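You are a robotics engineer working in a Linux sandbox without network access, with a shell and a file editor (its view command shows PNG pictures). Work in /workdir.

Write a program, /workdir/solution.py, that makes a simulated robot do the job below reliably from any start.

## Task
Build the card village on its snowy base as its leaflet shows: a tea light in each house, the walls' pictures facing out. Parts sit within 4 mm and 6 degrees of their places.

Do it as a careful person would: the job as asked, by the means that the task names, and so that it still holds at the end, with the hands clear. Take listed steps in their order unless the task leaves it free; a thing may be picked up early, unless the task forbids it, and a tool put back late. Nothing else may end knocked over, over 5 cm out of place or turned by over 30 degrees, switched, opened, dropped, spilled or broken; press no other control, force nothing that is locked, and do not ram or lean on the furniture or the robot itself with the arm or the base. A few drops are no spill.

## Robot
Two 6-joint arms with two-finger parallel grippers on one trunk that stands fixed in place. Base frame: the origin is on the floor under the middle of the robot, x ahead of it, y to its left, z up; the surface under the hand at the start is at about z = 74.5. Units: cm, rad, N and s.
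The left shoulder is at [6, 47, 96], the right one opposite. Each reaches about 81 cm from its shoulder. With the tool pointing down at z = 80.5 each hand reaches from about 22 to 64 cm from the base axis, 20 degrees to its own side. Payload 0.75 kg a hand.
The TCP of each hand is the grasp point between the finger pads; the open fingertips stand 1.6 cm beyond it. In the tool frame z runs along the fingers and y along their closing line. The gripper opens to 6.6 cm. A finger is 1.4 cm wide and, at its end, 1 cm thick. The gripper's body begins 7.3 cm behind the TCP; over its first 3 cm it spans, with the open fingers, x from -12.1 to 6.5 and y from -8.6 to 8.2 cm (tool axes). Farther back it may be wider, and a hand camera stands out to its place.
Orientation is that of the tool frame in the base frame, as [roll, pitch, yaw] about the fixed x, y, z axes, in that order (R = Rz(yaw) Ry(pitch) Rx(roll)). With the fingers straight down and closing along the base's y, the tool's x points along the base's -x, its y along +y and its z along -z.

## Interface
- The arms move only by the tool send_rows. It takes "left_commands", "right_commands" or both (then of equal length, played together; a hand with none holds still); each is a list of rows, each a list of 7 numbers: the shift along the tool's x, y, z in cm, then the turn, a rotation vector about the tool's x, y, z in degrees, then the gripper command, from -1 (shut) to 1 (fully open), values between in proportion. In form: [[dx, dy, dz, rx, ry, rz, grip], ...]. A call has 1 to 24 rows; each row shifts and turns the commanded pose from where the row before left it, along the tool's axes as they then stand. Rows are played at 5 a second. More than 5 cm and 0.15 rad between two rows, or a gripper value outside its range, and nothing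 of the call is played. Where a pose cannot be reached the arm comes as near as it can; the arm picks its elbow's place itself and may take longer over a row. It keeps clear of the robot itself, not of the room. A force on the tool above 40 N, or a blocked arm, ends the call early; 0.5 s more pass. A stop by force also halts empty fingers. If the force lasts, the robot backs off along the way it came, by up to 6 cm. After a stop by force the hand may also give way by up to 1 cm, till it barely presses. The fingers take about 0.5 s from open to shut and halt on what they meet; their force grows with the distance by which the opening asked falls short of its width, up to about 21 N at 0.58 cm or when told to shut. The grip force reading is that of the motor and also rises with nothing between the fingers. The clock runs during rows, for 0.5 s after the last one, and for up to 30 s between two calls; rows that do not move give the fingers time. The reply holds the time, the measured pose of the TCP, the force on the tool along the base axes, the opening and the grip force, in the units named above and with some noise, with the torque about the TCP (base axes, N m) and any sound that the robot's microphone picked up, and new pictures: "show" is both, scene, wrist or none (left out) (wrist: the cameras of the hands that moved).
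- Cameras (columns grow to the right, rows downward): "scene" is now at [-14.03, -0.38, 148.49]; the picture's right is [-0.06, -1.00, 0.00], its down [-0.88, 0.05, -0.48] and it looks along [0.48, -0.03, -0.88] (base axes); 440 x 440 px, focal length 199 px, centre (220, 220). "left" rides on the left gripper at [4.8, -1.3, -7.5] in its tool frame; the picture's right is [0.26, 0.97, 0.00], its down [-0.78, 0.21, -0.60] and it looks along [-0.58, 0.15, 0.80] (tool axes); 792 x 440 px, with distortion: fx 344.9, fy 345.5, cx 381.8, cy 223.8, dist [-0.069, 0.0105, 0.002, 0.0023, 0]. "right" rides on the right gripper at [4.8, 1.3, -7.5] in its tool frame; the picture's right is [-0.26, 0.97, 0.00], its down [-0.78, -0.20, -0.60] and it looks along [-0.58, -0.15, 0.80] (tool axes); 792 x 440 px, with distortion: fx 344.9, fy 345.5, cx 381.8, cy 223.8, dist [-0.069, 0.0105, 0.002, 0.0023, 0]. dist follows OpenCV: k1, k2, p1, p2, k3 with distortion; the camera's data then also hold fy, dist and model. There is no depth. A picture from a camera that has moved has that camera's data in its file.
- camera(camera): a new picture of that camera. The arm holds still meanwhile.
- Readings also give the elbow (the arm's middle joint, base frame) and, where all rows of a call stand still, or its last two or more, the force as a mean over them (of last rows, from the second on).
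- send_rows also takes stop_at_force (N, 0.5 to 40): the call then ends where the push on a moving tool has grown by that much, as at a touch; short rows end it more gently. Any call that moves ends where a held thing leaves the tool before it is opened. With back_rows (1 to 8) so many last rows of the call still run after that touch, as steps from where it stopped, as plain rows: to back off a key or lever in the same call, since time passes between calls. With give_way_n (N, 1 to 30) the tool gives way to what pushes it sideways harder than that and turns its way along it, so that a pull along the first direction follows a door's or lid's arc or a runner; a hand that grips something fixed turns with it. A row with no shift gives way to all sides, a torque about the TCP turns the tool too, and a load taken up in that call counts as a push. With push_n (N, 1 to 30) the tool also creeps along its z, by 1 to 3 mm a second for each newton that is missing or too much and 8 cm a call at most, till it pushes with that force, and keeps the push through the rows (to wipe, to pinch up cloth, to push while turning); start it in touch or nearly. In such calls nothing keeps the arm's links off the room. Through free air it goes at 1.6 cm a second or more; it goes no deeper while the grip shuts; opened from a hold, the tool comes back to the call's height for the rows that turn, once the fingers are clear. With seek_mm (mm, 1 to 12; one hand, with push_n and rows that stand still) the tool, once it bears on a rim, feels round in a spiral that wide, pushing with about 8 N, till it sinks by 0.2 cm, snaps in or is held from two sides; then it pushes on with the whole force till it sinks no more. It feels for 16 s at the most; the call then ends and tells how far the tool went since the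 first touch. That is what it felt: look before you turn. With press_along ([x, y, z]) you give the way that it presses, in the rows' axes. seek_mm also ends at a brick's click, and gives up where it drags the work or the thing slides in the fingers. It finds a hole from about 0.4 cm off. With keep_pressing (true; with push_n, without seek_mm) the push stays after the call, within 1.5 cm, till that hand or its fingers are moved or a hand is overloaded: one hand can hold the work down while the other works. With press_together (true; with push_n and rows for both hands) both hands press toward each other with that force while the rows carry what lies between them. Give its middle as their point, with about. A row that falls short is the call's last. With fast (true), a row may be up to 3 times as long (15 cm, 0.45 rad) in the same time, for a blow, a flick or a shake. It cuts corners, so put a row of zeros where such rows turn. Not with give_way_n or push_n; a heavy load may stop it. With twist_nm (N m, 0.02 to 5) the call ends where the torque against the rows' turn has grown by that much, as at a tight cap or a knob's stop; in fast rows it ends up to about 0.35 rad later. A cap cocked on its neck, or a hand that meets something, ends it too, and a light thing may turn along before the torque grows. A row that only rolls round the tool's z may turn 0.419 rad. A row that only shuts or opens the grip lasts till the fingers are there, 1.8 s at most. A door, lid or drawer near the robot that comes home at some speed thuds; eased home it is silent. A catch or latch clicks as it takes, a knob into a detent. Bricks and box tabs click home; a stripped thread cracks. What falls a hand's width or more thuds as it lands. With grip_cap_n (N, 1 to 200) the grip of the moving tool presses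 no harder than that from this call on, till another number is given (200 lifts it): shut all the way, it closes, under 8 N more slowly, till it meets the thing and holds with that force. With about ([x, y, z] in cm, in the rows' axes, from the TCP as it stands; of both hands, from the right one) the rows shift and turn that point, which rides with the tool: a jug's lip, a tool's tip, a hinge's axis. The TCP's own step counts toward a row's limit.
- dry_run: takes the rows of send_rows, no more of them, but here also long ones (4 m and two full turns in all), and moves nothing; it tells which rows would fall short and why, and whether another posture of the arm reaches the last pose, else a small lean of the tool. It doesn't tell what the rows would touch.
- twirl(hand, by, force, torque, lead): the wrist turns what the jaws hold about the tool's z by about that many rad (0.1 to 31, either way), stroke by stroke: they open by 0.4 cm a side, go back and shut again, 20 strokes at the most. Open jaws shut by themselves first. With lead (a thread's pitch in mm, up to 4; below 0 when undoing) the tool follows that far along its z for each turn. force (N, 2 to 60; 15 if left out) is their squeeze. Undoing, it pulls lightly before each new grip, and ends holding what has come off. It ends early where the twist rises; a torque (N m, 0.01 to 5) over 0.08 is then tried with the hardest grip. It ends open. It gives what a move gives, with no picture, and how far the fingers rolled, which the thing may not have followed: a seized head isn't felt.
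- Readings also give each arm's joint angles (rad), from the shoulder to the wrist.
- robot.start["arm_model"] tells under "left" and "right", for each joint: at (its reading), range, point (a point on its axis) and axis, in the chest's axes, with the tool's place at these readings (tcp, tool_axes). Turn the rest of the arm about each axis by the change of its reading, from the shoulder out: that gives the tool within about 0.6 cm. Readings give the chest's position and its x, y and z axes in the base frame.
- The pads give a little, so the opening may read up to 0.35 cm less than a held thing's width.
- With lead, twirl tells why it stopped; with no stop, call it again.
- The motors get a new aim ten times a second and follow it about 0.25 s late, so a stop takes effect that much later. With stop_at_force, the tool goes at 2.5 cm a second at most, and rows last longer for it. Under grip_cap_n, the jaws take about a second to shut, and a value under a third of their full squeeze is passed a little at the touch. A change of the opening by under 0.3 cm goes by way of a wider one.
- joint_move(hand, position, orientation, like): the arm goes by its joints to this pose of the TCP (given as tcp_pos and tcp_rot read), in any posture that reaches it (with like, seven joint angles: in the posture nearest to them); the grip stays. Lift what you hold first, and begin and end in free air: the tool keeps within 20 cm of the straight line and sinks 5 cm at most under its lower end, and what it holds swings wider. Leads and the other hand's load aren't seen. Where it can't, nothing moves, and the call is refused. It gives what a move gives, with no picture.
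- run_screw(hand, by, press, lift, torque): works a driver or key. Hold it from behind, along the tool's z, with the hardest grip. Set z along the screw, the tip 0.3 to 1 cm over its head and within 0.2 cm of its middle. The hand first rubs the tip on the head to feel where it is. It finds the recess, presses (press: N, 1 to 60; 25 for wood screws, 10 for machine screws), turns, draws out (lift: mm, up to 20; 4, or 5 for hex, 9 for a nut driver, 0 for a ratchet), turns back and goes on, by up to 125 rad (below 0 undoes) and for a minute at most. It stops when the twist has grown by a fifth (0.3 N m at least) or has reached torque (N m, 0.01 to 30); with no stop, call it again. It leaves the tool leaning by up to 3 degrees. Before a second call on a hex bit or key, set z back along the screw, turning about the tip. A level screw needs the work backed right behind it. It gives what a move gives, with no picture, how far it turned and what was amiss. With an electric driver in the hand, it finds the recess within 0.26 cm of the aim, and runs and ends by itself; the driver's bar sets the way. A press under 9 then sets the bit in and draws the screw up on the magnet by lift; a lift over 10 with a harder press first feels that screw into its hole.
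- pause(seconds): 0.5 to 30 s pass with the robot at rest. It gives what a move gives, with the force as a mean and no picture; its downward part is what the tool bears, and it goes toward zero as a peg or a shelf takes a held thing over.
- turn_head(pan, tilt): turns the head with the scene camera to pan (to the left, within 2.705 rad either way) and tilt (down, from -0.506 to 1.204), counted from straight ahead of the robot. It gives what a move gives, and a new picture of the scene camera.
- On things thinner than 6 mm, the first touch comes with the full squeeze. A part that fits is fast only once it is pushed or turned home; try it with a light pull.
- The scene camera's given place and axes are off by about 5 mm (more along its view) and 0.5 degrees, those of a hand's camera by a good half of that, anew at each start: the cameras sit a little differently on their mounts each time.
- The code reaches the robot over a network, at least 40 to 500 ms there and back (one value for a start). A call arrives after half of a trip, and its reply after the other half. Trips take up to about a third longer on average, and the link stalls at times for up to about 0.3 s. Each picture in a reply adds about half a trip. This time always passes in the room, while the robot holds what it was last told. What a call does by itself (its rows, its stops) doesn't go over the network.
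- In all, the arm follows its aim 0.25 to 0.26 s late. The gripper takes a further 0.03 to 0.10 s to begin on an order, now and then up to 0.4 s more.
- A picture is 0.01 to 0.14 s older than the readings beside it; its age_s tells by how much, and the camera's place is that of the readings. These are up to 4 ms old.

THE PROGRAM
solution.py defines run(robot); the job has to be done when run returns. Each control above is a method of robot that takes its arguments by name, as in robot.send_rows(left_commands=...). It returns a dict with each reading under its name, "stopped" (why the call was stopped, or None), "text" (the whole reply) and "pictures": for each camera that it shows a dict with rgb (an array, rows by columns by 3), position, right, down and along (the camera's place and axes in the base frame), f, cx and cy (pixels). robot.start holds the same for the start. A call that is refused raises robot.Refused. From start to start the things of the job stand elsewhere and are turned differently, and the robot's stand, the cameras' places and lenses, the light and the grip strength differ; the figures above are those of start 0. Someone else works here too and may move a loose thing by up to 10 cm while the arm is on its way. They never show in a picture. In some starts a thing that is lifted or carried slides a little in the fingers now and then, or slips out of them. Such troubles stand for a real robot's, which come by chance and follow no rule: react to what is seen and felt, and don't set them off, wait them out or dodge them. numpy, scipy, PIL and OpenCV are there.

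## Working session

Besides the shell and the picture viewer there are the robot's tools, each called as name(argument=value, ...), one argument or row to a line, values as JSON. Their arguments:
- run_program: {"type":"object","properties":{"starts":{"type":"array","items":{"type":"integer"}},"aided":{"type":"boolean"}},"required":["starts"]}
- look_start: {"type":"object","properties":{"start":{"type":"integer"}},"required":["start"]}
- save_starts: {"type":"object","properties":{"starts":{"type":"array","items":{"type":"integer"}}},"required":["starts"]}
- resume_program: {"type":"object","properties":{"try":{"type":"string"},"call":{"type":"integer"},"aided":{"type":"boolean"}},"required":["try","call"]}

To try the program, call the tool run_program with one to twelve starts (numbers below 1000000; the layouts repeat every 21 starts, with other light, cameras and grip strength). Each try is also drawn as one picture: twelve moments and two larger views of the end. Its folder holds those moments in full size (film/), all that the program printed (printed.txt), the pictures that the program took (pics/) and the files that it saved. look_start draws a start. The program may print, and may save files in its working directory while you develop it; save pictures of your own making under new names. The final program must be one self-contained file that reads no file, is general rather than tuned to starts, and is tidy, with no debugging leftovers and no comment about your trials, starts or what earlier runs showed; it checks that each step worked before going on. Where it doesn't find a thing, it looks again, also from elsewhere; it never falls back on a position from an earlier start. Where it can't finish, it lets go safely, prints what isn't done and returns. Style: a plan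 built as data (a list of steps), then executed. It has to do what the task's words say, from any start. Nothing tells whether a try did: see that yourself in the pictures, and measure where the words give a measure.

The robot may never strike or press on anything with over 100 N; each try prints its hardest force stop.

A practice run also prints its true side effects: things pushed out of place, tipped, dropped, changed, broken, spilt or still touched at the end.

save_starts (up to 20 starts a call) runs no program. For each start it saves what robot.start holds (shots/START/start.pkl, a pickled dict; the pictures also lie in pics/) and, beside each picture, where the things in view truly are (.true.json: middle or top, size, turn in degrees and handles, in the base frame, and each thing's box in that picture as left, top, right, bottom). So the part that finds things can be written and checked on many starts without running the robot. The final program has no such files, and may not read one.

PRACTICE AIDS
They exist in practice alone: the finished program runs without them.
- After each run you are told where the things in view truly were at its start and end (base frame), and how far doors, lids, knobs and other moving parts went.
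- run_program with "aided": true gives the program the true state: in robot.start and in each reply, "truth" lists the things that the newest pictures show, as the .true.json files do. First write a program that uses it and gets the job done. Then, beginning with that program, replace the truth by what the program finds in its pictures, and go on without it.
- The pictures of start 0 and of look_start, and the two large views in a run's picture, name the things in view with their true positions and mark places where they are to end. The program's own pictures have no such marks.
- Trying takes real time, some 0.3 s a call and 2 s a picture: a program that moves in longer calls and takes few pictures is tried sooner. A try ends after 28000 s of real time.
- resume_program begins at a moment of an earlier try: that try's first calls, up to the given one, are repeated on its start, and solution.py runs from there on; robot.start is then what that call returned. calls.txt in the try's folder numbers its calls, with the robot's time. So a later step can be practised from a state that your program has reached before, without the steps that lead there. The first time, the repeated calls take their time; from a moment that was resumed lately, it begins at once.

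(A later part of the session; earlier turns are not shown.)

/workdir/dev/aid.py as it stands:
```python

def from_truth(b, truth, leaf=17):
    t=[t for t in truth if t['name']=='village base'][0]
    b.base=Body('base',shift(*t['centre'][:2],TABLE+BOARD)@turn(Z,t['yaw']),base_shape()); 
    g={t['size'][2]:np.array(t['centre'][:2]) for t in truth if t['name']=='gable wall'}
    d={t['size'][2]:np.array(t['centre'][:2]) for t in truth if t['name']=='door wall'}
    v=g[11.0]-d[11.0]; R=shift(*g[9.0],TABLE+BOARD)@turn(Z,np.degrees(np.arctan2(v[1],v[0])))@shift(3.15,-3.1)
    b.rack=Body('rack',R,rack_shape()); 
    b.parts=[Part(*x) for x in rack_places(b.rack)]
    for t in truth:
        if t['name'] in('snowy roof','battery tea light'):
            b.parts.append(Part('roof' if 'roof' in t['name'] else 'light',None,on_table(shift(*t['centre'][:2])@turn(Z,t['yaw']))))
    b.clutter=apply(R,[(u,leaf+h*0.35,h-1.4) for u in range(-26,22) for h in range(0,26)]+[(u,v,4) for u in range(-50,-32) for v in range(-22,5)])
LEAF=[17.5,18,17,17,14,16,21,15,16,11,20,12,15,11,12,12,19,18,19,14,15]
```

```bash
cd /workdir && cat > dev/sum.py <<'EOF'
import sys,re
for run in sys.argv[1:]:
    print('==',run); cur=''
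    for l in open(f'runs/{run}/notes.txt'):
        w=l.split(); 
        if len(w)<2: continue
        nums=re.findall(r'\[([^\]]*)\]',l)
        if w[1]=='LEG': print(cur); cur=f"{w[0]} {' '.join(l.split('[')[0].split()[2:])}:"
        elif w[1]=='before': cur+=' b'+nums[0].replace(' ','/')
        elif w[1]=='load': cur+=' L'+'+'.join(n.replace(' ','/') for n in nums)
        elif w[1] in('plunged',): v=nums[0].split(); cur+=f' p({v[0]},{v[1]},{v[2]})'
        elif w[1]=='wriggled': cur+=' W'
        elif w[1]=='in': cur+=' in'+nums[0].split()[2]
        elif w[1]=='placed': cur+=' => '+nums[0].replace(' ','/')+' '+nums[1]
        elif w[0]=='!' or 'Trouble' in l or 'Error' in l or 'NoWay' in l or w[1] in ('TROUBLE','towed','found'): cur+='\n     '+l.strip()[:170]+'\n   '
    print(cur)
EOF
python dev/sum.py 019_start{11,14,56}
```

```text
== 019_start11

57 blue door left: b174/217 L139/162+162/207 p(-0.02,0.01,0.32) L130/146+151/191 in0.00 => 319/403 0.02 0.03 -0.07 -0.04 -0.19 0.09
86 blue gable right: b98/119 L59/68+123/155 p(0.06,-0.08,0.71) L47/68+115/142 in0.05 => 185/247 0.05 -0.06 -0.05 -0.35 0.53 0.27
116 blue gable right: b91/144 L69/107+111/148 p(0.08,0.09,0.75) W L63/95+96/134 in-0.02 => 183/320 -0.01 -0.03 -0.07 1.93 -0.90 0.44
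144 blue window left: b152/219 L126/145+172/199 L75/91+102/129 p(-0.02,-0.10,0.66) L91/114+80/151 in-0.08 => 125/406 -0.11 0.09 0.24 -0.12 -4.82 0.79
180 blue window left: b112/201 L107/125+175/205 p(-0.37,-0.15,0.27) L95/117+157/191 in-0.04 => 217/260 0.06 0.06 -0.09 0.35 0.10 0.47
213 blue window right: b19/41 L110/149+165/200 L96/132+73/130 p(-0.02,0.04,0.53) L99/126+78/154 in0.07 => 229/304 -0.04 0.01 -0.10 -4.24 0.39 0.19
250 roof right: b94/98 L55/93+45/95 p(0.09,0.04,0.24) W L79/93+47/90 in-0.04 => 158/219 0.05 0.19 -0.11 -0.23 -0.38 -0.10
275 short left: b52/123 L46/70+56/86 p(-0.04,-0.05,0.52) L38/59+44/72 in0.08 => 147/261 0.07 -0.00 0.00 0.12 0.03 -0.23
301 short right: b65/115 L43/72+62/90 p(0.12,0.16,0.85) W L34/59+58/75 in0.20 => 142/219 0.01 -0.02 0.01 0.03 0.13 0.32
326 tall left: b81/136 L83/131+75/136 p(-0.09,0.19,5.52) L49/97+79/152 in-0.10 => 195/315 0.08 -0.05 -0.06 0.13 -0.11 0.28
354 tall right: b25/178
     raise Trouble(f"the {part.name} is not where it was")
   
     <run_path>.Trouble: the tall is not where it was
   
== 019_start14

55 red door right: b95/114 L75/90+129/143 p(0.01,-0.07,0.50) L66/80+95/123 in0.00 => 201/261 -0.07 0.04 -0.05 0.21 0.10 0.01
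80 red gable left: b114/144 L51/74+80/95 p(0.12,0.05,0.58) L42/62+64/80 in-0.00 => 243/284 -0.03 -0.00 -0.07 0.05 0.02 0.01
113 red window left: b104/153 L74/92+110/142 L73/88+98/141 p(0.09,0.18,0.80) L71/92+114/142 p(-0.02,-0.11,0.68) L61/81+84/126 in-0.02 => 222/304 -0.05 0.01 -0.08 0.13 0.34 -0.09
150 red window right: b63/109 L63/72+121/144 p(-0.06,-0.08,0.69) L50/58+103/123 in-0.06 => 198/258 -0.08 -0.03 -0.13 -0.11 -0.21 -0.15
179 red window left: b104/153 L76/92+48/91 L74/85+66/76 p(-0.01,-0.01,0.68) L55/69+65/82 in-0.04 => 150/229 -0.00 0.03 0.10 0.37 -0.02 0.24
213 roof left: b132/133 L75/107+60/98 p(-0.12,-0.12,0.03) L66/107+67/98 in-0.06 => 174/233 -0.04 -0.02 -0.32 1.62 0.29 -1.16
235 short left: b48/126 L42/71+59/88 p(0.08,-0.04,0.67) L36/62+57/85 in0.10 => 153/272 -0.01 0.01 0.04 -0.24 0.32 0.05
259 short right: b61/147 L36/63+68/90 p(-0.01,-0.03,0.61) L32/59+57/76 in0.02 => 151/262 -0.02 0.02 0.01 0.01 0.16 -0.22
284 tall right: b78/178 L44/97+115/135 p(-0.11,-0.07,5.87) L42/87+78/128 in-0.01 => 120/355 -0.19 -0.20 0.17 0.21 -0.69 1.32
311 tall left: b68/136 L76/133+129/143 p(0.01,0.29,5.59) L41/102+69/109 in0.04 => 163/265 0.01 0.06 -0.01 1.52 0.24 -0.34
== 019_start56

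55 red door right: b76/95 L66/86+123/143 p(-0.20,0.05,0.64) W L62/76+98/124 in0.04 => 204/245 -0.03 0.03 -0.04 0.29 -0.17 0.35
78 red gable left: b132/144 L59/70+71/90 p(0.14,0.08,0.58) L43/57+56/73 in-0.03 => 238/270 -0.02 0.01 -0.07 -0.02 0.11 -0.12
110 red window left: b112/149 L78/91+69/85 L75/91+94/142 p(-0.14,0.06,0.56) L60/73+73/128 in-0.02 => 211/295 -0.03 0.02 -0.10 -0.01 0.20 -0.05
139 red window right: b34/92 L57/67+108/130 p(0.04,0.12,0.73) L45/55+88/115 in-0.07 => 193/234 -0.03 0.02 -0.11 0.26 0.15 0.15
168 red window left: b123/153 L77/92+53/91 L78/91+57/67 p(-0.15,0.25,0.86) L68/86+57/80 p(0.08,-0.06,0.58) L71/81+50/65 in0.13 => 182/240 0.05 -0.01 0.09 0.04 -0.25 -0.14
212 roof left: b115/118 L62/101+61/97 p(-0.07,0.09,0.17) L56/101+70/99 in-0.11 => 175/226 0.01 -0.14 -0.29 0.86 0.11 -0.16
238 short left: b64/126 L44/67+58/89 p(-0.07,0.01,0.76) L36/57+47/74 in0.07 => 159/262 0.01 -0.01 0.04 -0.05 0.29 -0.18
261 short right: b70/109 L53/72+84/96 p(0.02,-0.02,0.37) L35/58+70/82 in-0.01 => 170/231 -0.06 0.02 0.00 -0.04 -0.07 0.10
287 tall right: b81/178 L46/95+130/142 p(0.15,0.11,5.33) L36/82+85/116 in-0.01 => 168/263 -0.03 -0.06 -0.02 -0.32 -0.35 0.62
314 tall left: b81/136 L85/127+122/143 p(-0.12,0.17,5.72) L51/98+73/127 in-0.08 => 160/280 -0.06 0.09 -0.00 0.62 0.37 0.09
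```

View /workdir/runs/019_start56/film.png

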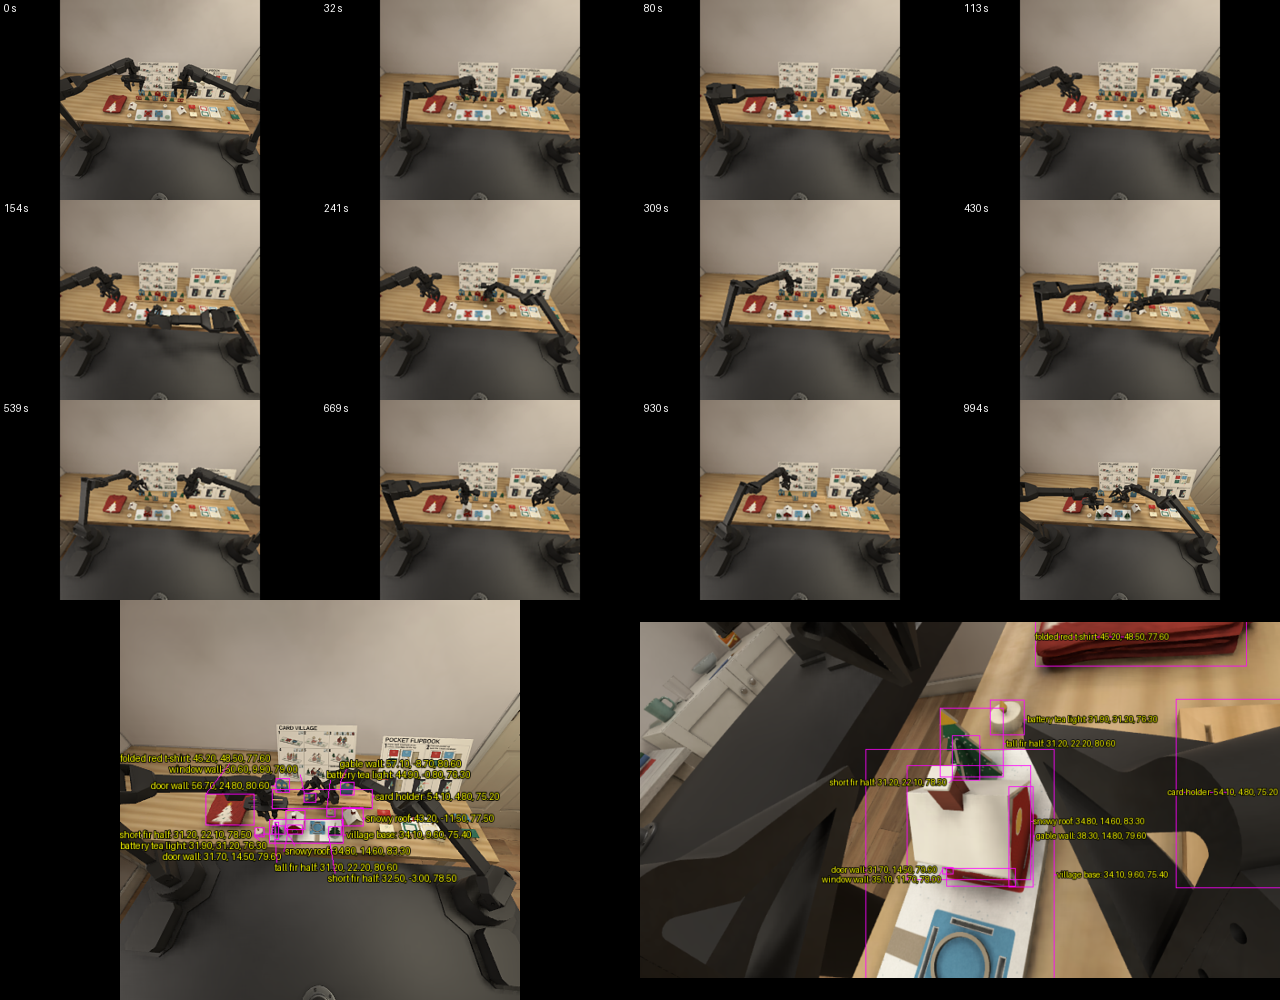

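```bash
cd /workdir; ls; wc -l src/*.py dev/*.py; cat dev/mk.sh; cat src/a_geom.py src/b_shapes.py
```

```text
__pycache__
dev
pics
runs
shots
solution.py
src
start0
tmp
   147 src/a_geom.py
   251 src/b_shapes.py
   224 src/c_vision.py
   176 src/e_arm.py
   240 src/f_bench.py
   211 src/g_route.py
   156 src/h_build.py
    14 dev/aid.py
    14 dev/common.py
    17 dev/dry.py
    14 dev/e1.py
    20 dev/e10.py
    28 dev/e11.py
    17 dev/e12.py
    31 dev/e13.py
    18 dev/e14.py
    32 dev/e15.py
    24 dev/e2.py
    43 dev/e3.py
    25 dev/e4.py
    40 dev/e5.py
    28 dev/e6.py
    37 dev/e7.py
    28 dev/e8.py
    27 dev/e9.py
    18 dev/fake.py
     9 dev/fr.py
    18 dev/fr2.py
    77 dev/harness.py
    35 dev/id1.py
    28 dev/id2.py
     8 dev/id3.py
    12 dev/id4.py
    23 dev/id5.py
    40 dev/kin.py
    22 dev/layouts.py
    11 dev/lg.py
    39 dev/lib0.py
    56 dev/lib1.py
    25 dev/m4.py
     9 dev/m5.py
    26 dev/m6.py
    16 dev/m7.py
    13 dev/m8.py
    83 dev/meas.py
    44 dev/meas2.py
    12 dev/meas3.py
    33 dev/plan0.py
    32 dev/plan1.py
    34 dev/plan2.py
    17 dev/plan3.py
    16 dev/plan4.py
    14 dev/sh.py
    16 dev/sum.py
    12 dev/t1.py
     8 dev/t2.py
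    53 dev/util.py
  2721 total
#!/bin/bash
cd /workdir; cat src/*.py dev/harness.py dev/aid.py dev/$1.py > solution.py; python -m py_compile solution.py && echo ok
import collections
import contextlib
import functools
import itertools

import cv2
import numpy as np
from scipy.optimize import least_squares
from scipy.spatial import ConvexHull
from scipy.spatial.transform import Rotation

# ---------------------------------------------------------------- poses (4 x 4, cm)

X, Y, Z = np.eye(3)
DEG = np.pi / 180
TABLE = 74.5


def shift(x=0.0, y=0.0, z=0.0):
    T = np.eye(4)
    T[:3, 3] = x, y, z
    return T


def spin(vector):
    T = np.eye(4)
    T[:3, :3] = cv2.Rodrigues(np.asarray(vector, float))[0]
    return T


def turn(axis, degrees):
    return spin(axis * degrees * DEG)


def inverse(T):
    out = np.eye(4)
    out[:3, :3] = T[:3, :3].T
    out[:3, 3] = -T[:3, :3].T @ T[:3, 3]
    return out


def apply(T, points):
    return np.asarray(points, float) @ T[:3, :3].T + T[:3, 3]


def step(twist):
    """The pose that a shift and a rotation vector lead to."""
    T = spin(twist[3:])
    T[:3, 3] = twist[:3]
    return T


def between(A, B):
    """Shift and rotation vector from pose A to pose B, in the axes of A."""
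    T = inverse(A) @ B
    return np.r_[T[:3, 3], Rotation.from_matrix(T[:3, :3]).as_rotvec()]


def apart(A, B):
    """Distance (cm) and angle (degrees) between two poses."""
    twist = between(A, B)
    return np.linalg.norm(twist[:3]), np.linalg.norm(twist[3:]) / DEG


def blend(A, B, part):
    return A @ step(between(A, B) * part)


def adjoint(T):
    R = T[:3, :3]
    return np.block([[R, np.cross(T[:3, 3], R.T).T], [np.zeros((3, 3)), R]])


def yaw(T):
    return np.arctan2(T[1, 0], T[0, 0]) / DEG


def spread(*sizes):
    """Six sizes in cm and rad, from two or six in cm and degrees."""
    return np.repeat(sizes, 6 // len(sizes)) * np.repeat([1, DEG], 3)


def unit(v):
    return v / np.maximum(np.linalg.norm(v, axis=-1, keepdims=True), 1e-9)


# ---------------------------------------------------------------- arm kinematics

SIGN = {"left": 1, "right": -1}
UPPER_ARM, UPPER_BEND, FOREARM, WRIST_TO_TCP = 30.59, 0.1962, 30.0, 19.97
LIMITS = np.array([[-3.054, 3.054], [-1.815, 1.2217], [0.035, 3.1067],
                   [-3.054, 3.054], [-1.8326, 2.199], [-3.054, 3.054]])
DOWN = turn(Y, 180)


def shoulder(side):
    return np.array([6.0, 47.0 * SIGN[side], 96.0])


def chain(side, q):
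    """The frames of the six joints and of the tool."""
    up = -SIGN[side] * Z
    frames = [shift(*shoulder(side)) @ spin(up * q[0])]
    frames.append(frames[-1] @ spin(Y * q[1]))
    elbow = UPPER_ARM * np.array([np.sin(UPPER_BEND), 0, np.cos(UPPER_BEND)])
    frames.append(frames[-1] @ shift(*elbow) @ spin(Y * q[2]))
    frames.append(frames[-1] @ shift(z=FOREARM) @ spin(up * q[3]))
    frames.append(frames[-1] @ spin(Y * q[4]))
    frames.append(frames[-1] @ spin(up * q[5]))
    frames.append(frames[-1] @ shift(z=WRIST_TO_TCP))
    return frames


def forward(side, q):
    return chain(side, q)[-1]


def jacobian(side, q):
    """The tool's twist, in its own axes, for each joint's turn."""
    frames = chain(side, q)
    axes = np.array([F[:3, 1] if i in (1, 2, 4) else -SIGN[side] * F[:3, 2] for i, F in enumerate(frames[:6])])
    arms = frames[6][:3, 3] - np.array([F[:3, 3] for F in frames[:6]])
    R = frames[6][:3, :3]
    return np.vstack([(np.cross(axes, arms) @ R).T, (axes @ R).T])


def joints_for(side, T):
    """Joint angles (elbow up, wrist bent down) for one tool pose or many; NaN beyond the arm's length."""
    x, y, z = np.moveaxis(T[..., :3, 3] - T[..., :3, 2] * WRIST_TO_TCP - shoulder(side), -1, 0)
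    cosine = (x * x + y * y + z * z - UPPER_ARM ** 2 - FOREARM ** 2) / (2 * UPPER_ARM * FOREARM)
    heading, bend = np.arctan2(y, x), np.arccos(np.where(abs(cosine) < 1, cosine, np.nan))
    lean = np.arctan2(np.hypot(x, y), z) - np.arctan2(FOREARM * np.sin(bend), UPPER_ARM + FOREARM * cosine)
    c, s, ch, sh = np.cos(lean + bend), np.sin(lean + bend), np.cos(heading), np.sin(heading)
    axes = np.array([[ch * c, sh * c, -s], [-sh, ch, 0 * c], [ch * s, sh * s, c]])
    M, g = np.einsum("ij...,...jk->ik...", axes, T[..., :3, :3]), -SIGN[side]
    return np.stack([g * heading, lean - UPPER_BEND, bend + UPPER_BEND, g * np.arctan2(M[1, 2], M[0, 2]),
                     np.arccos(np.clip(M[2, 2], -1, 1)), g * np.arctan2(M[2, 1], -M[2, 0])], -1)


def mount(side):
    """The hand camera's nominal pose in the tool frame."""
    g = SIGN[side]
    u, _, v = np.linalg.svd(np.array([[0.256 * g, 0.967, 0], [-0.776, 0.205 * g, -0.597], [-0.577, 0.153 * g, 0.803]]).T)
    T = shift(4.81, -1.29 * g, -7.47)
    T[:3, :3] = u @ v
    return T



# ---------------------------------------------------------------- what the things look like

RED, BLUE, FIR, MINT = (165, 38, 34), (75, 135, 175), (38, 108, 60), (145, 178, 148)
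WHITE, CREAM, FLAME, BRICK = (220, 220, 218), (225, 218, 198), (215, 170, 75), (115, 52, 42)
WOOD, GRAVEL, RING, KRAFT = (190, 155, 105), (150, 135, 112), (175, 160, 135), (170, 140, 100)
CUT, STAR = (165, 155, 135), (190, 150, 35)
PAINT = {"red": RED, "blue": BLUE}

BOARD = 1.4             # thickness of the base and of the rack
CARD = 0.3              # thickness of a card
TAB = 0.8               # length of the tab under a card
TAB_WIDTH = {"door": 4.0, "gable": 2.8, "window": 3.4, "short": 3.0, "tall": 5.4}
PLOTS = {"red": (-4.9, 1.2), "blue": (4.9, 1.2)}
LAWNS = {"red": (-12.6, -2.2), "blue": (12.6, -2.2)}
RACK_ROWS = {-3.1: (-22.05, "red window, short, blue window, red door, short, red window"),
             3.1: (-19.95, "blue door, tall, red gable, blue window, blue gable, tall")}
RACK_PITCH = 8.4
WALL_OFFSET = 2.95      # from the middle of a plot to its slots
WALL_SIDES = (("door", 0), ("window", 90), ("gable", 180), ("window", 270))
EAVES = {"red": 5.0, "blue": 7.0}
GABLE = 3.15            # height of a gable above the eaves
RIDGE = 4.06            # height of a roof's ridge above its lower edges
OPEN = 6.6              # the gripper's full opening


def rectangle(x, y, half_x, half_y):
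    return np.array([(x - half_x, y - half_y), (x + half_x, y - half_y),
                     (x + half_x, y + half_y), (x - half_x, y + half_y)])


def circle(x, y, radius, count=48, arc=360):
    angles = np.linspace(0, arc * DEG, count, endpoint=arc < 360)
    return np.c_[x + radius * np.cos(angles), y + radius * np.sin(angles)]


def mirrored(right_half):
    """The whole outline of a shape that is symmetric about x = 0."""
    half = np.array(right_half, float)
    return np.vstack([half, half[half[:, 0] > 0][::-1] * (-1, 1)])


def flat(points, z=0.0):
    return np.c_[points, np.full(len(points), z)]


def box(xs, ys, zs):
    return np.array(list(itertools.product(xs, ys, zs)), float)


class Shape:
    """A thing's coloured edges and patches, the triangles that hide what lies behind, and its bulk."""

    def __init__(self):
        self.edges = np.zeros((0, 15))      # point, tangent, face normal, colour inside, colour outside
        self.patches = np.zeros((0, 10))    # point, normal, colour, weight
        self.triangles = np.zeros((0, 3, 3))
        self.hulls = []
        self.hides_itself = False

    def line(self, frame, corners, inside, outside=None, closed=True, gap=0.3):
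        """Edges in the plane z = 0 of a frame, seen from +z, with the inside to their left."""
        corners = np.asarray(corners, float)
        ends = np.roll(corners, -1, 0)
        for a, b in list(zip(corners, ends))[:None if closed else -1]:
            count = max(1, round(np.linalg.norm(b - a) / gap))
            points = apply(frame, flat(a + (b - a) * (np.arange(count)[:, None] + 0.5) / count))
            rest = np.r_[frame[:3, :2] @ unit(b - a), frame[:3, 2], inside, outside or (np.nan,) * 3]
            self.edges = np.vstack([self.edges, np.c_[points, np.tile(rest, (count, 1))]])

    def paint(self, frame, points, colour, weight=1.0):
        """Spots of a colour, seen from +z; with a negative weight, spots that must not have it."""
        rest = np.r_[frame[:3, 2], colour, weight]
        self.patches = np.vstack([self.patches, np.c_[apply(frame, flat(points)), np.tile(rest, (len(points), 1))]])

    def sheet(self, frame, corners, thickness=CARD):
        """A convex plate below the plane z = 0 of a frame."""
        p = apply(frame, flat(corners, -thickness / 2))
        self.triangles = np.vstack([self.triangles, [(p[0], p[i], p[i + 1]) for i in range(1, len(p) - 1)]])
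        self.hulls.append(ConvexHull(apply(frame, np.vstack([flat(corners), flat(corners, -thickness)]))))

    def block(self, corners):
        self.hulls.append(ConvexHull(corners))
        self.triangles = np.vstack([self.triangles, corners[self.hulls[-1].simplices]])

    def corners(self):
        return np.vstack([hull.points[hull.vertices] for hull in self.hulls])

    def bounds(self):
        return self.corners.min(0)[:, None], self.corners.max(0)[:, None]

    def dots(self):
        """Points all over the surface."""
        points = []
        for a, b, c in np.vstack([hull.points[hull.simplices] for hull in self.hulls]):
            count = int(max(np.linalg.norm([a - b, b - c, c - a], axis=1)) / 0.4) + 1
            i, j = np.triu_indices(count + 1)
            points.append(a + np.outer(i, b - a) / count + np.outer(j - i, c - a) / count)
        points = np.vstack([self.corners] + points)
        pitch = max(0.7, np.ptp(points, axis=0).max() / 25)
        return points[np.unique(np.floor(points / pitch), axis=0, return_index=True)[1]]

    def planes(self):
        """The bounding planes of each hull, as many for each."""
        sets = [np.unique(hull.equations.round(5), axis=0) for hull in self.hulls]
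        return np.array([np.resize(planes, (max(map(len, sets)), 4)) for planes in sets], np.float32)

    def gap(self, pose, points):
        """The least distance between the shape, standing at a pose, and some points."""
        back = inverse(pose)
        local = (back[:3, :3] @ points.T + back[:3, 3:]).astype(np.float32)
        low, high = self.bounds
        local = local[:, ((local > low - 4) & (local < high + 4)).all(0)]
        return float((self.planes[..., :3] @ local + self.planes[..., 3:]).max(1).min(initial=4.0))


def base_shape():
    """Base frame: z = 0 on its top, x toward the blue plot, the paths on the side of -y."""
    shape, top = Shape(), np.eye(4)
    shape.line(top, rectangle(0, 0, 16, 5.75), WHITE, WOOD, gap=0.6)
    shape.paint(top, box((-15, -10, 0, 10, 15), (-4.9, 1.5, 4.7), [0])[:, :2], WHITE)
    for colour, (x, y) in PLOTS.items():
        for kind, side in WALL_SIDES:
            frame = shift(x, y) @ turn(Z, side)
            shape.line(frame, [(-3.1, -3.5), (3.1, -3.5)], PAINT[colour], WHITE, False)
            shape.line(frame, rectangle(0, -WALL_OFFSET, TAB_WIDTH[kind] / 2 + 0.16, 0.285)[::-1], PAINT[colour], WHITE)
        for side in (-1, 1):
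            shape.line(top, [(x + 1.1 * side, -4 - 1.6 * side), (x + 1.1 * side, -4 + 1.6 * side)], GRAVEL, WHITE, False)
        shape.line(shift(x, y, 0.4), circle(0, 0, 2.35), RING)
        shape.line(top, circle(*LAWNS[colour], 2.305), MINT, WHITE)
        shape.paint(top, np.vstack([rectangle(x, y, 2.7, 2.7), circle(x, y, 1.0, 6)]), PAINT[colour])
        shape.paint(top, rectangle(*LAWNS[colour], 1.0, 1.2), MINT)
    shape.block(box((-16, 16), (-5.75, 5.75), (-BOARD, 0)))
    return shape


def rack_shape():
    """Rack frame: z = 0 on its top, x along its rows, the cards' pictures on the side of -y."""
    shape = Shape()
    shape.block(box((-26.5, 26.5), (-5.5, 5.5), (-BOARD, 0)))
    return shape


def card_outline(kind, colour):
    if kind == "short":
        return mirrored([(1.2, -TAB), (1.5, 0.35 - TAB), (1.5, 0), (2.7, 0), (2.7, 0.25), (1.62, 2.2), (2.25, 2.2), (1.25, 4.2),
                         (1.75, 4.2), (0.78, 6.0), (0.45, 6.0), (0.18, 5.4), (0.18, 3.0)])
    if kind == "tall":
        return mirrored([(0, 3.0), (0.18, 3.0), (0.18, 0.6), (0.45, 0), (2.7, 0), (2.7, 0.25), (1.72, 2.2), (2.3, 2.2),
                         (1.32, 4.2), (1.8, 4.2), (0.9, 6.0), (1.3, 6.0), (0.65, 7.6), (0.9, 7.6), (0, 9.2)])
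    tab, eaves = TAB_WIDTH[kind] / 2, EAVES[colour]
    top = [(2.75, 0), (2.75, eaves)] if kind == "window" else [(3.1, 0), (3.1, eaves + 0.05), (0, eaves + GABLE)]
    return mirrored([(tab - 0.3, -TAB), (tab, 0.35 - TAB), (tab, 0)] + top)


def card_shape(kind, colour):
    """Card frame: x along the card, z up from its shoulders, the picture on the side of -y."""
    shape, outline = Shape(), card_outline(kind, colour)
    front = turn(X, 90) @ shift(z=CARD / 2)
    paint = PAINT.get(colour, FIR)
    plain = [(x, z) for x in (-1.6, 1.6) for z in (1.0, 4.0)] if colour else [(-1.2, 1.2), (1.2, 1.2), (-0.8, 3), (0.8, 3)]
    for face, tone in ((front, paint), (turn(Z, 180) @ front, KRAFT if colour else FIR)):
        shape.line(face, outline, tone)
        shape.paint(face, plain + [(0, outline[:, 1].max() - 1)], tone)
    shape.edges[(shape.edges[:, 2] > 7.5) & (kind == "tall"), 9:12] = STAR
    for a, b in zip(outline, np.roll(outline, -1, 0)):
        length, slope = np.linalg.norm(b - a), np.arctan2(*(b - a)[::-1]) / DEG
        if length > 1.5 and min(abs(a[0]), abs(b[0])) != 0.18:
            for side in (0, 180):
                strip = turn(X, 90) @ shift(*(a + b) / 2) @ turn(Z, slope) @ turn(X, 90) @ turn(Z, side)
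                shape.line(strip, [(-length / 2, -CARD / 2), (length / 2, -CARD / 2)], CUT, closed=False, gap=0.45)
    if kind == "window":
        rows = (2.55,) if colour == "red" else (2.15, 5.15)
    else:
        rows = (5.15,) if (kind, colour) == ("door", "blue") else ()
    for x, z in itertools.product((-1.4, 1.4), rows):
        shape.line(front, rectangle(x, z, 0.8, 0.95)[::-1], paint, WHITE)
    if kind == "door":
        arch = np.vstack([(1.2, 0.1), circle(0, 2.35, 1.2, 13, 180), (-1.2, 0.1)])
        shape.line(front, arch[::-1], paint, WHITE, False)
    if kind == "gable":
        shape.line(front, circle(0, EAVES[colour] + 0.25, 0.95, 24)[::-1], paint, WHITE)
    upper = outline[outline[:, 1] >= 0]
    shape.sheet(front, upper[ConvexHull(upper).vertices])
    if kind != "tall":
        shape.sheet(front, rectangle(0, -TAB / 2, TAB_WIDTH[kind] / 2, TAB / 2))
    return shape


def roof_shape():
    """Roof frame: z = 0 under its lower edges, the ridge along y."""
    shape, length = Shape(), 3.83 * np.sqrt(2)
    shape.hides_itself = True
    for side in (0, 180):
        slope = turn(Z, side) @ shift(z=RIDGE) @ turn(Y, 45)
        shape.line(slope, rectangle(length / 2, 0, length / 2, 3.8), WHITE, closed=False)
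        shape.sheet(slope, rectangle(length / 2, 0, length / 2, 3.8))
        shape.paint(slope, box((2, 4.5), (-3, 0, 3), [0])[:, :2], WHITE)
        shape.paint(slope, box([0.5], (-3, 3), [0])[:, :2], WHITE)
        shape.paint(turn(Z, side), [(5.2, -2.5), (5.2, 2.5), (-2.8, 5.2), (2.8, 5.2)], WHITE, -0.7)
    for side, foot in ((0, RIDGE), (90, RIDGE - 0.8), (180, RIDGE), (270, RIDGE - 0.8)):
        wall = turn(Z, side) @ turn(X, 90) @ shift(z=0.8)
        shape.line(wall, [(-0.8, 5.6), (-0.8, RIDGE - 0.8), (0, foot), (0.8, RIDGE - 0.8), (0.8, 5.6)], BRICK, closed=False)
        shape.paint(wall, [(0, 4.4), (0, 5.2)], BRICK, 2)
    shape.block(box((-0.8, 0.8), (-0.8, 0.8), (3.3, 6.1)))
    return shape


def light_shape():
    """Tea light frame: z = 0 under the middle of its body."""
    shape, top = Shape(), shift(z=1.7)
    shape.line(top, circle(0, 0, 1.9), CREAM)
    shape.paint(top, circle(0, 0, 1.3, 10), CREAM)
    shape.paint(shift(z=2.5), [(0, 0)], FLAME, 3)
    shape.paint(np.eye(4), circle(0, 0, 3.4, 10), CREAM, -0.7)
    shape.sheet(top, circle(0, 0, 1.9, 10), 1.7)
    shape.block(box((-0.35, 0.35), (-0.35, 0.35), (1.7, 3.6)))
    return shape


@functools.lru_cache(None)
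def part_shape(kind, colour):
    return roof_shape() if kind == "roof" else light_shape() if kind == "light" else card_shape(kind, colour)


@functools.lru_cache(None)
def hand_shape(side, opening):
    """Tool frame: two fingers, their rail, the camera, a bracket and the wrist."""
    shape = Shape()
    for way in (-1, 1):
        cuts = ((1.6, 0.68, (0, 0.45)), (-5.4, 2.7, (0.4, 2.3)), (-7.0, 2.7, (0.5, 2.3)))
        shape.block(np.vstack([box((-x, x), way * (opening / 2 + np.array(ys)), [z]) for z, x, ys in cuts]))
        shape.block(box((-2.8, 2.8), way * (opening / 2 + np.array([2.0, 4.5])), (-7.0, -5.1)))
    half = max(7.9, 5.4 + opening / 2)
    shape.block(box((-2.8, 2.8), (-half, half), (-10.5, -7.0)))
    shape.hulls.append(ConvexHull(mount(side)[:3, 3] + box((-1.3, 1.8), (-1.3, 1.3), (-2.5, 0.6))))
    shape.block(box((-12.4, -2), (-2.6, 2.6), (-14, -8.8)))
    shape.block(box((-4.5, 4.5), (-4.5, 4.5), (-24, -10.5)))
    return shape


def forearm_shape():
    """In the frame of the fourth joint, from the wrist back past the elbow."""
    shape = Shape()
    shape.block(box((-4, 4), (-4.5, 4.5), (-FOREARM - 4, 0)))
    return shape
```

```bash
cd /workdir; cat src/c_vision.py
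```

```text
# ---------------------------------------------------------------- fitting shapes to pictures

def tint(rgb):
    """Hue and saturation of colours, whatever their brightness."""
    logs = np.log(np.maximum(rgb, 0) + 12.0)
    return logs[..., ::2] - logs[..., 1:2]


def likeness(seen, wanted, breadth=0.2):
    """How well seen colours fit wanted ones, from 0 to 1."""
    want = tint(wanted)
    width = breadth * (1 + np.linalg.norm(want, axis=-1))
    hue = ((tint(seen) - want) ** 2).sum(-1) / width ** 2
    level = np.log((seen.max(-1) + 5) / (wanted.max(-1) + 5))
    return np.exp(-0.5 * (hue + (np.maximum(level - 0.3, 0) / 0.25) ** 2 + (np.minimum(level + 0.8, 0) / 0.4) ** 2))


class Body:
    """Anything whose pose is estimated: a thing on the table or a hand."""

    def __init__(self, name, pose, shape=None):
        self.name, self.pose, self.shape = name, pose, shape or Shape()


class Tie:
    """The belief that a body stands at anchor.pose @ offset (or at offset), give or take sigma (cm, degrees)."""

    def __init__(self, body, offset, sigma, anchor=None):
        self.body, self.offset, self.anchor = body, offset, anchor
        self.sigma = spread(*sigma)


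class View:
    """A picture, taken by a camera that rides on a body."""

    def __init__(self, picture, body, mounting, balance=1.0, arms=()):
        self.rgb, self.body, self.mounting, self.balance, self.arms = picture["rgb"], body, mounting, balance, list(arms)
        self.focal = np.array([picture["f"], picture.get("fy", picture["f"])])
        self.centre = np.array([picture["cx"], picture["cy"]])
        self.distortion = picture.get("dist", np.zeros(5))
        self.size = np.array(self.rgb.shape[1::-1])

    def image(self):
        return cv2.GaussianBlur((self.rgb * self.balance).astype(np.float32), (0, 0), 0.7)

    @property
    def pose(self):
        return self.body.pose @ self.mounting

    def pixels(self, points):
        """Where points of the room lie in the picture; far outside it if they are out of sight."""
        local = apply(inverse(self.pose), points)
        depth = np.maximum(local[..., 2], 0.5)
        x, y = np.clip(local[..., 0] / depth, -1.8, 1.8), np.clip(local[..., 1] / depth, -1.8, 1.8)
        k1, k2, p1, p2, _ = self.distortion
        r2 = x * x + y * y
        scale = 1 + r2 * (k1 + k2 * r2)
        bent = np.stack([x * scale + 2 * p1 * x * y + p2 * (r2 + 2 * x * x),
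                         y * scale + 2 * p2 * x * y + p1 * (r2 + 2 * y * y)], -1)
        return np.where(local[..., 2:] > 0.5, bent * self.focal + self.centre, -1e3)

    def shows(self, pixels, border=3):
        return ((pixels > border) & (pixels < self.size - 1 - border)).all(-1)

    def colours(self, pixels):
        grid = pixels.reshape(-1, pixels.shape[-2], 2).astype(np.float32)
        parts = [cv2.remap(self.image, grid[i:i + 30000], None, cv2.INTER_LINEAR, borderMode=cv2.BORDER_REPLICATE)
                 for i in range(0, len(grid), 30000)]
        return np.vstack(parts).reshape(*pixels.shape[:-1], 3)

    def hidden(self, points, triangles, slack=0.35):
        """Which points lie behind any of the triangles."""
        if not len(triangles) or not len(points):
            return np.zeros(len(points), bool)
        eye = self.pose[:3, 3]
        rays, corners = points - eye, triangles - eye
        volume = np.linalg.det(corners)
        walls = np.cross(corners, np.roll(corners, -1, 1)) * np.sign(volume)[:, None, None]
        sides = (rays @ walls.reshape(-1, 3).T).reshape(len(rays), -1, 3)
        reach = 1 - slack / np.linalg.norm(rays, axis=1)
        return ((sides.min(2) > 0) & (sides.sum(2) * reach[:, None] > abs(volume))).any(1)


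class Edges:
    """The edges of some bodies that a view should show, and where the picture has them."""

    def __init__(self, view, bodies, blockers):
        self.view, self.bodies = view, bodies
        eye = view.pose[:3, 3]
        meshes = {b: apply(b.pose, b.shape.triangles) for b in blockers + view.arms}
        rows, owners = [np.zeros((0, 15))], [np.zeros(0, int)]
        for index, body in enumerate(bodies):
            edges = body.shape.edges
            points = apply(body.pose, edges[:, :3])
            facing = (unit(eye - points) * (edges[:, 6:9] @ body.pose[:3, :3].T)).sum(1) > 0.04
            keep = np.flatnonzero(facing & view.shows(view.pixels(points)))
            others = [mesh for b, mesh in meshes.items() if b is not body or b.shape.hides_itself]
            keep = keep[~view.hidden(points[keep], np.vstack([np.zeros((0, 3, 3))] + others))]
            rows.append(edges[keep])
            owners.append(np.full(len(keep), index))
        self.rows, self.owner = np.vstack(rows), np.concatenate(owners)
        points, tangents, normals = self.placed(0), self.placed(3), self.placed(6)
        self.start = view.pixels(points)
        along = unit(view.pixels(points + 0.01 * tangents) - self.start)
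        self.inward = along[:, ::-1] * (1, -1)

    def placed(self, column):
        """Points (column 0) or directions of the edges in the room."""
        poses = np.array([b.pose for b in self.bodies])[self.owner]
        turned = np.einsum("nij,nj->ni", poses[:, :3, :3], self.rows[:, column:column + 3])
        return turned + poses[:, :3, 3] if column == 0 else turned

    def scores(self, reach):
        """For each edge, how much each place across it, up to reach pixels off, looks like that edge."""
        offsets = np.arange(-reach - 3, reach + 3.1, 0.5)
        seen = self.view.colours(self.start[:, None] + offsets[:, None] * self.inward[:, None])
        inside, outside = self.rows[:, None, 9:12], self.rows[:, None, 12:15]
        change = seen[:, 7:-5] - seen[:, 5:-7]
        strength = np.linalg.norm(change, axis=-1)
        like = likeness(seen, inside)
        within, beyond = like[:, 10:-2], like[:, 2:-10]
        agree = np.maximum((unit(change) * unit(np.nan_to_num(inside - outside))).sum(-1), 0)
        differ = np.maximum(1 - beyond / np.maximum(within, 0.05), 0.25)
        known = np.isfinite(outside[..., 0])
        trust = within * np.where(known, agree ** 2, differ)
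        return offsets[6:-6], strength * np.where(known, agree, 1), trust

    def match(self, reach):
        """Finds each edge within reach pixels: sets its offset and the weight of the find."""
        offsets, strength, trust = self.scores(reach + 0.5)
        before, here, after = strength[:, :-2], strength[:, 1:-1], strength[:, 2:]
        quality = ((here >= before) & (here > after)) * trust[:, 1:-1] * here ** 2 / (here ** 2 + 64)
        best = (quality * np.sqrt(here) * np.exp(-(offsets[1:-1] / reach) ** 2)).argmax(1)
        at = np.arange(len(best)), best
        bow = np.minimum(before[at] - 2 * here[at] + after[at], -1e-6)
        self.found = offsets[1:-1][best] + 0.25 * np.clip((before[at] - after[at]) / bow, -1, 1)
        self.weight = np.where(quality[at] > 0.1, quality[at], 0)

    def errors(self):
        """Each edge's distance from its find in pixels, and how that changes as its point moves in the room."""
        points = self.placed(0)
        pixels = self.view.pixels(points)
        slopes = np.stack([((self.view.pixels(points + 0.01 * axis) - pixels) * self.inward).sum(1) / 0.01
                           for axis in (X, Y, Z)], 1)
        return ((pixels - self.start) * self.inward).sum(1) - self.found, slopes, points


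def leverage(pose, points, slopes):
    """Carries slopes at points over to a twist of the pose that the points ride on."""
    R = pose[:3, :3]
    return np.c_[slopes @ R, np.cross(points - pose[:3, 3], slopes) @ R]


def solve(sets, ties, scale):
    """One robust least-squares step for all tied bodies; returns the covariance of each."""
    free = list(dict.fromkeys(tie.body for tie in ties))
    slot = {body: slice(6 * i, 6 * i + 6) for i, body in enumerate(free)}
    rows, errors = [], []
    for tie in ties:
        J = np.zeros((6, 6 * len(free)))
        J[:, slot[tie.body]] = np.eye(6)
        if tie.anchor in slot:
            J[:, slot[tie.anchor]] = -adjoint(inverse(tie.offset))
        expected = tie.offset if tie.anchor is None else tie.anchor.pose @ tie.offset
        rows.append(J / tie.sigma[:, None])
        errors.append(between(expected, tie.body.pose) / tie.sigma)
    for edges in sets:
        error, slopes, points = edges.errors()
        J = np.zeros((len(error), 6 * len(free)))
        if edges.view.body in slot:
            J[:, slot[edges.view.body]] -= leverage(edges.view.body.pose, points, slopes)
        for index, body in enumerate(edges.bodies):
            if body in slot:
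                own = edges.owner == index
                J[own, slot[body]] += leverage(body.pose, points[own], slopes[own])
        weight = np.sqrt(edges.weight) / (1 + (error / scale) ** 2) / max(scale, 0.8)
        rows.append(J * weight[:, None])
        errors.append(error * weight)
    J, error = np.vstack(rows), np.concatenate(errors)
    covariance = np.linalg.inv(J.T @ J)
    change = -covariance @ (J.T @ error)
    for body in free:
        body.pose = body.pose @ step(change[slot[body]])
    return {body: covariance[slot[body], slot[body]] for body in free}


def fit(views, bodies, blockers, ties, reaches):
    """Moves the tied bodies till the shapes match the pictures, searching ever more narrowly."""
    for reach in reaches:
        sets = [edges for edges in (Edges(view, bodies, blockers) for view in views) if len(edges.rows)]
        for edges in sets:
            edges.match(reach)
        for scale in (reach / 1.5, reach / 2.5, reach / 3):
            covariance = solve(sets, ties, scale)
    return sets, covariance


def support(sets, body):
    """How many of a body's edges the pictures confirm, and how many they should show."""
    good = total = 0
    for edges in sets:
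        own = edges.owner == (edges.bodies.index(body) if body in edges.bodies else -1)
        good += (own & (edges.weight > 0) & (abs(edges.errors()[0]) < 1.0)).sum()
        total += own.sum()
    return good, total


def slide(view, bodies, blockers, reach):
    """The shift of the picture, up to reach pixels, that best lays the shapes' colours on it."""
    edges = Edges(view, bodies, blockers)
    if not len(edges.rows):
        return np.zeros(2)
    every = slice(None, None, max(1, len(edges.rows) // 250))
    start, inward, inside = edges.start[every], edges.inward[every], edges.rows[every, 9:12]
    best = np.zeros(2)
    for span, pitch in ((reach, 4), (4, 1)):
        grid = best + np.array(list(itertools.product(np.arange(-span, span + 1, pitch), repeat=2)))
        within, beyond = (likeness(view.colours(start + grid[:, None] + d * inward), inside) for d in (pitch + 1, -pitch - 1))
        score = (within * (1 - beyond)).sum(1) * (1 - 0.2 * (grid ** 2).sum(1) / reach ** 2)
        best = grid[score.argmax()]
    return best
```

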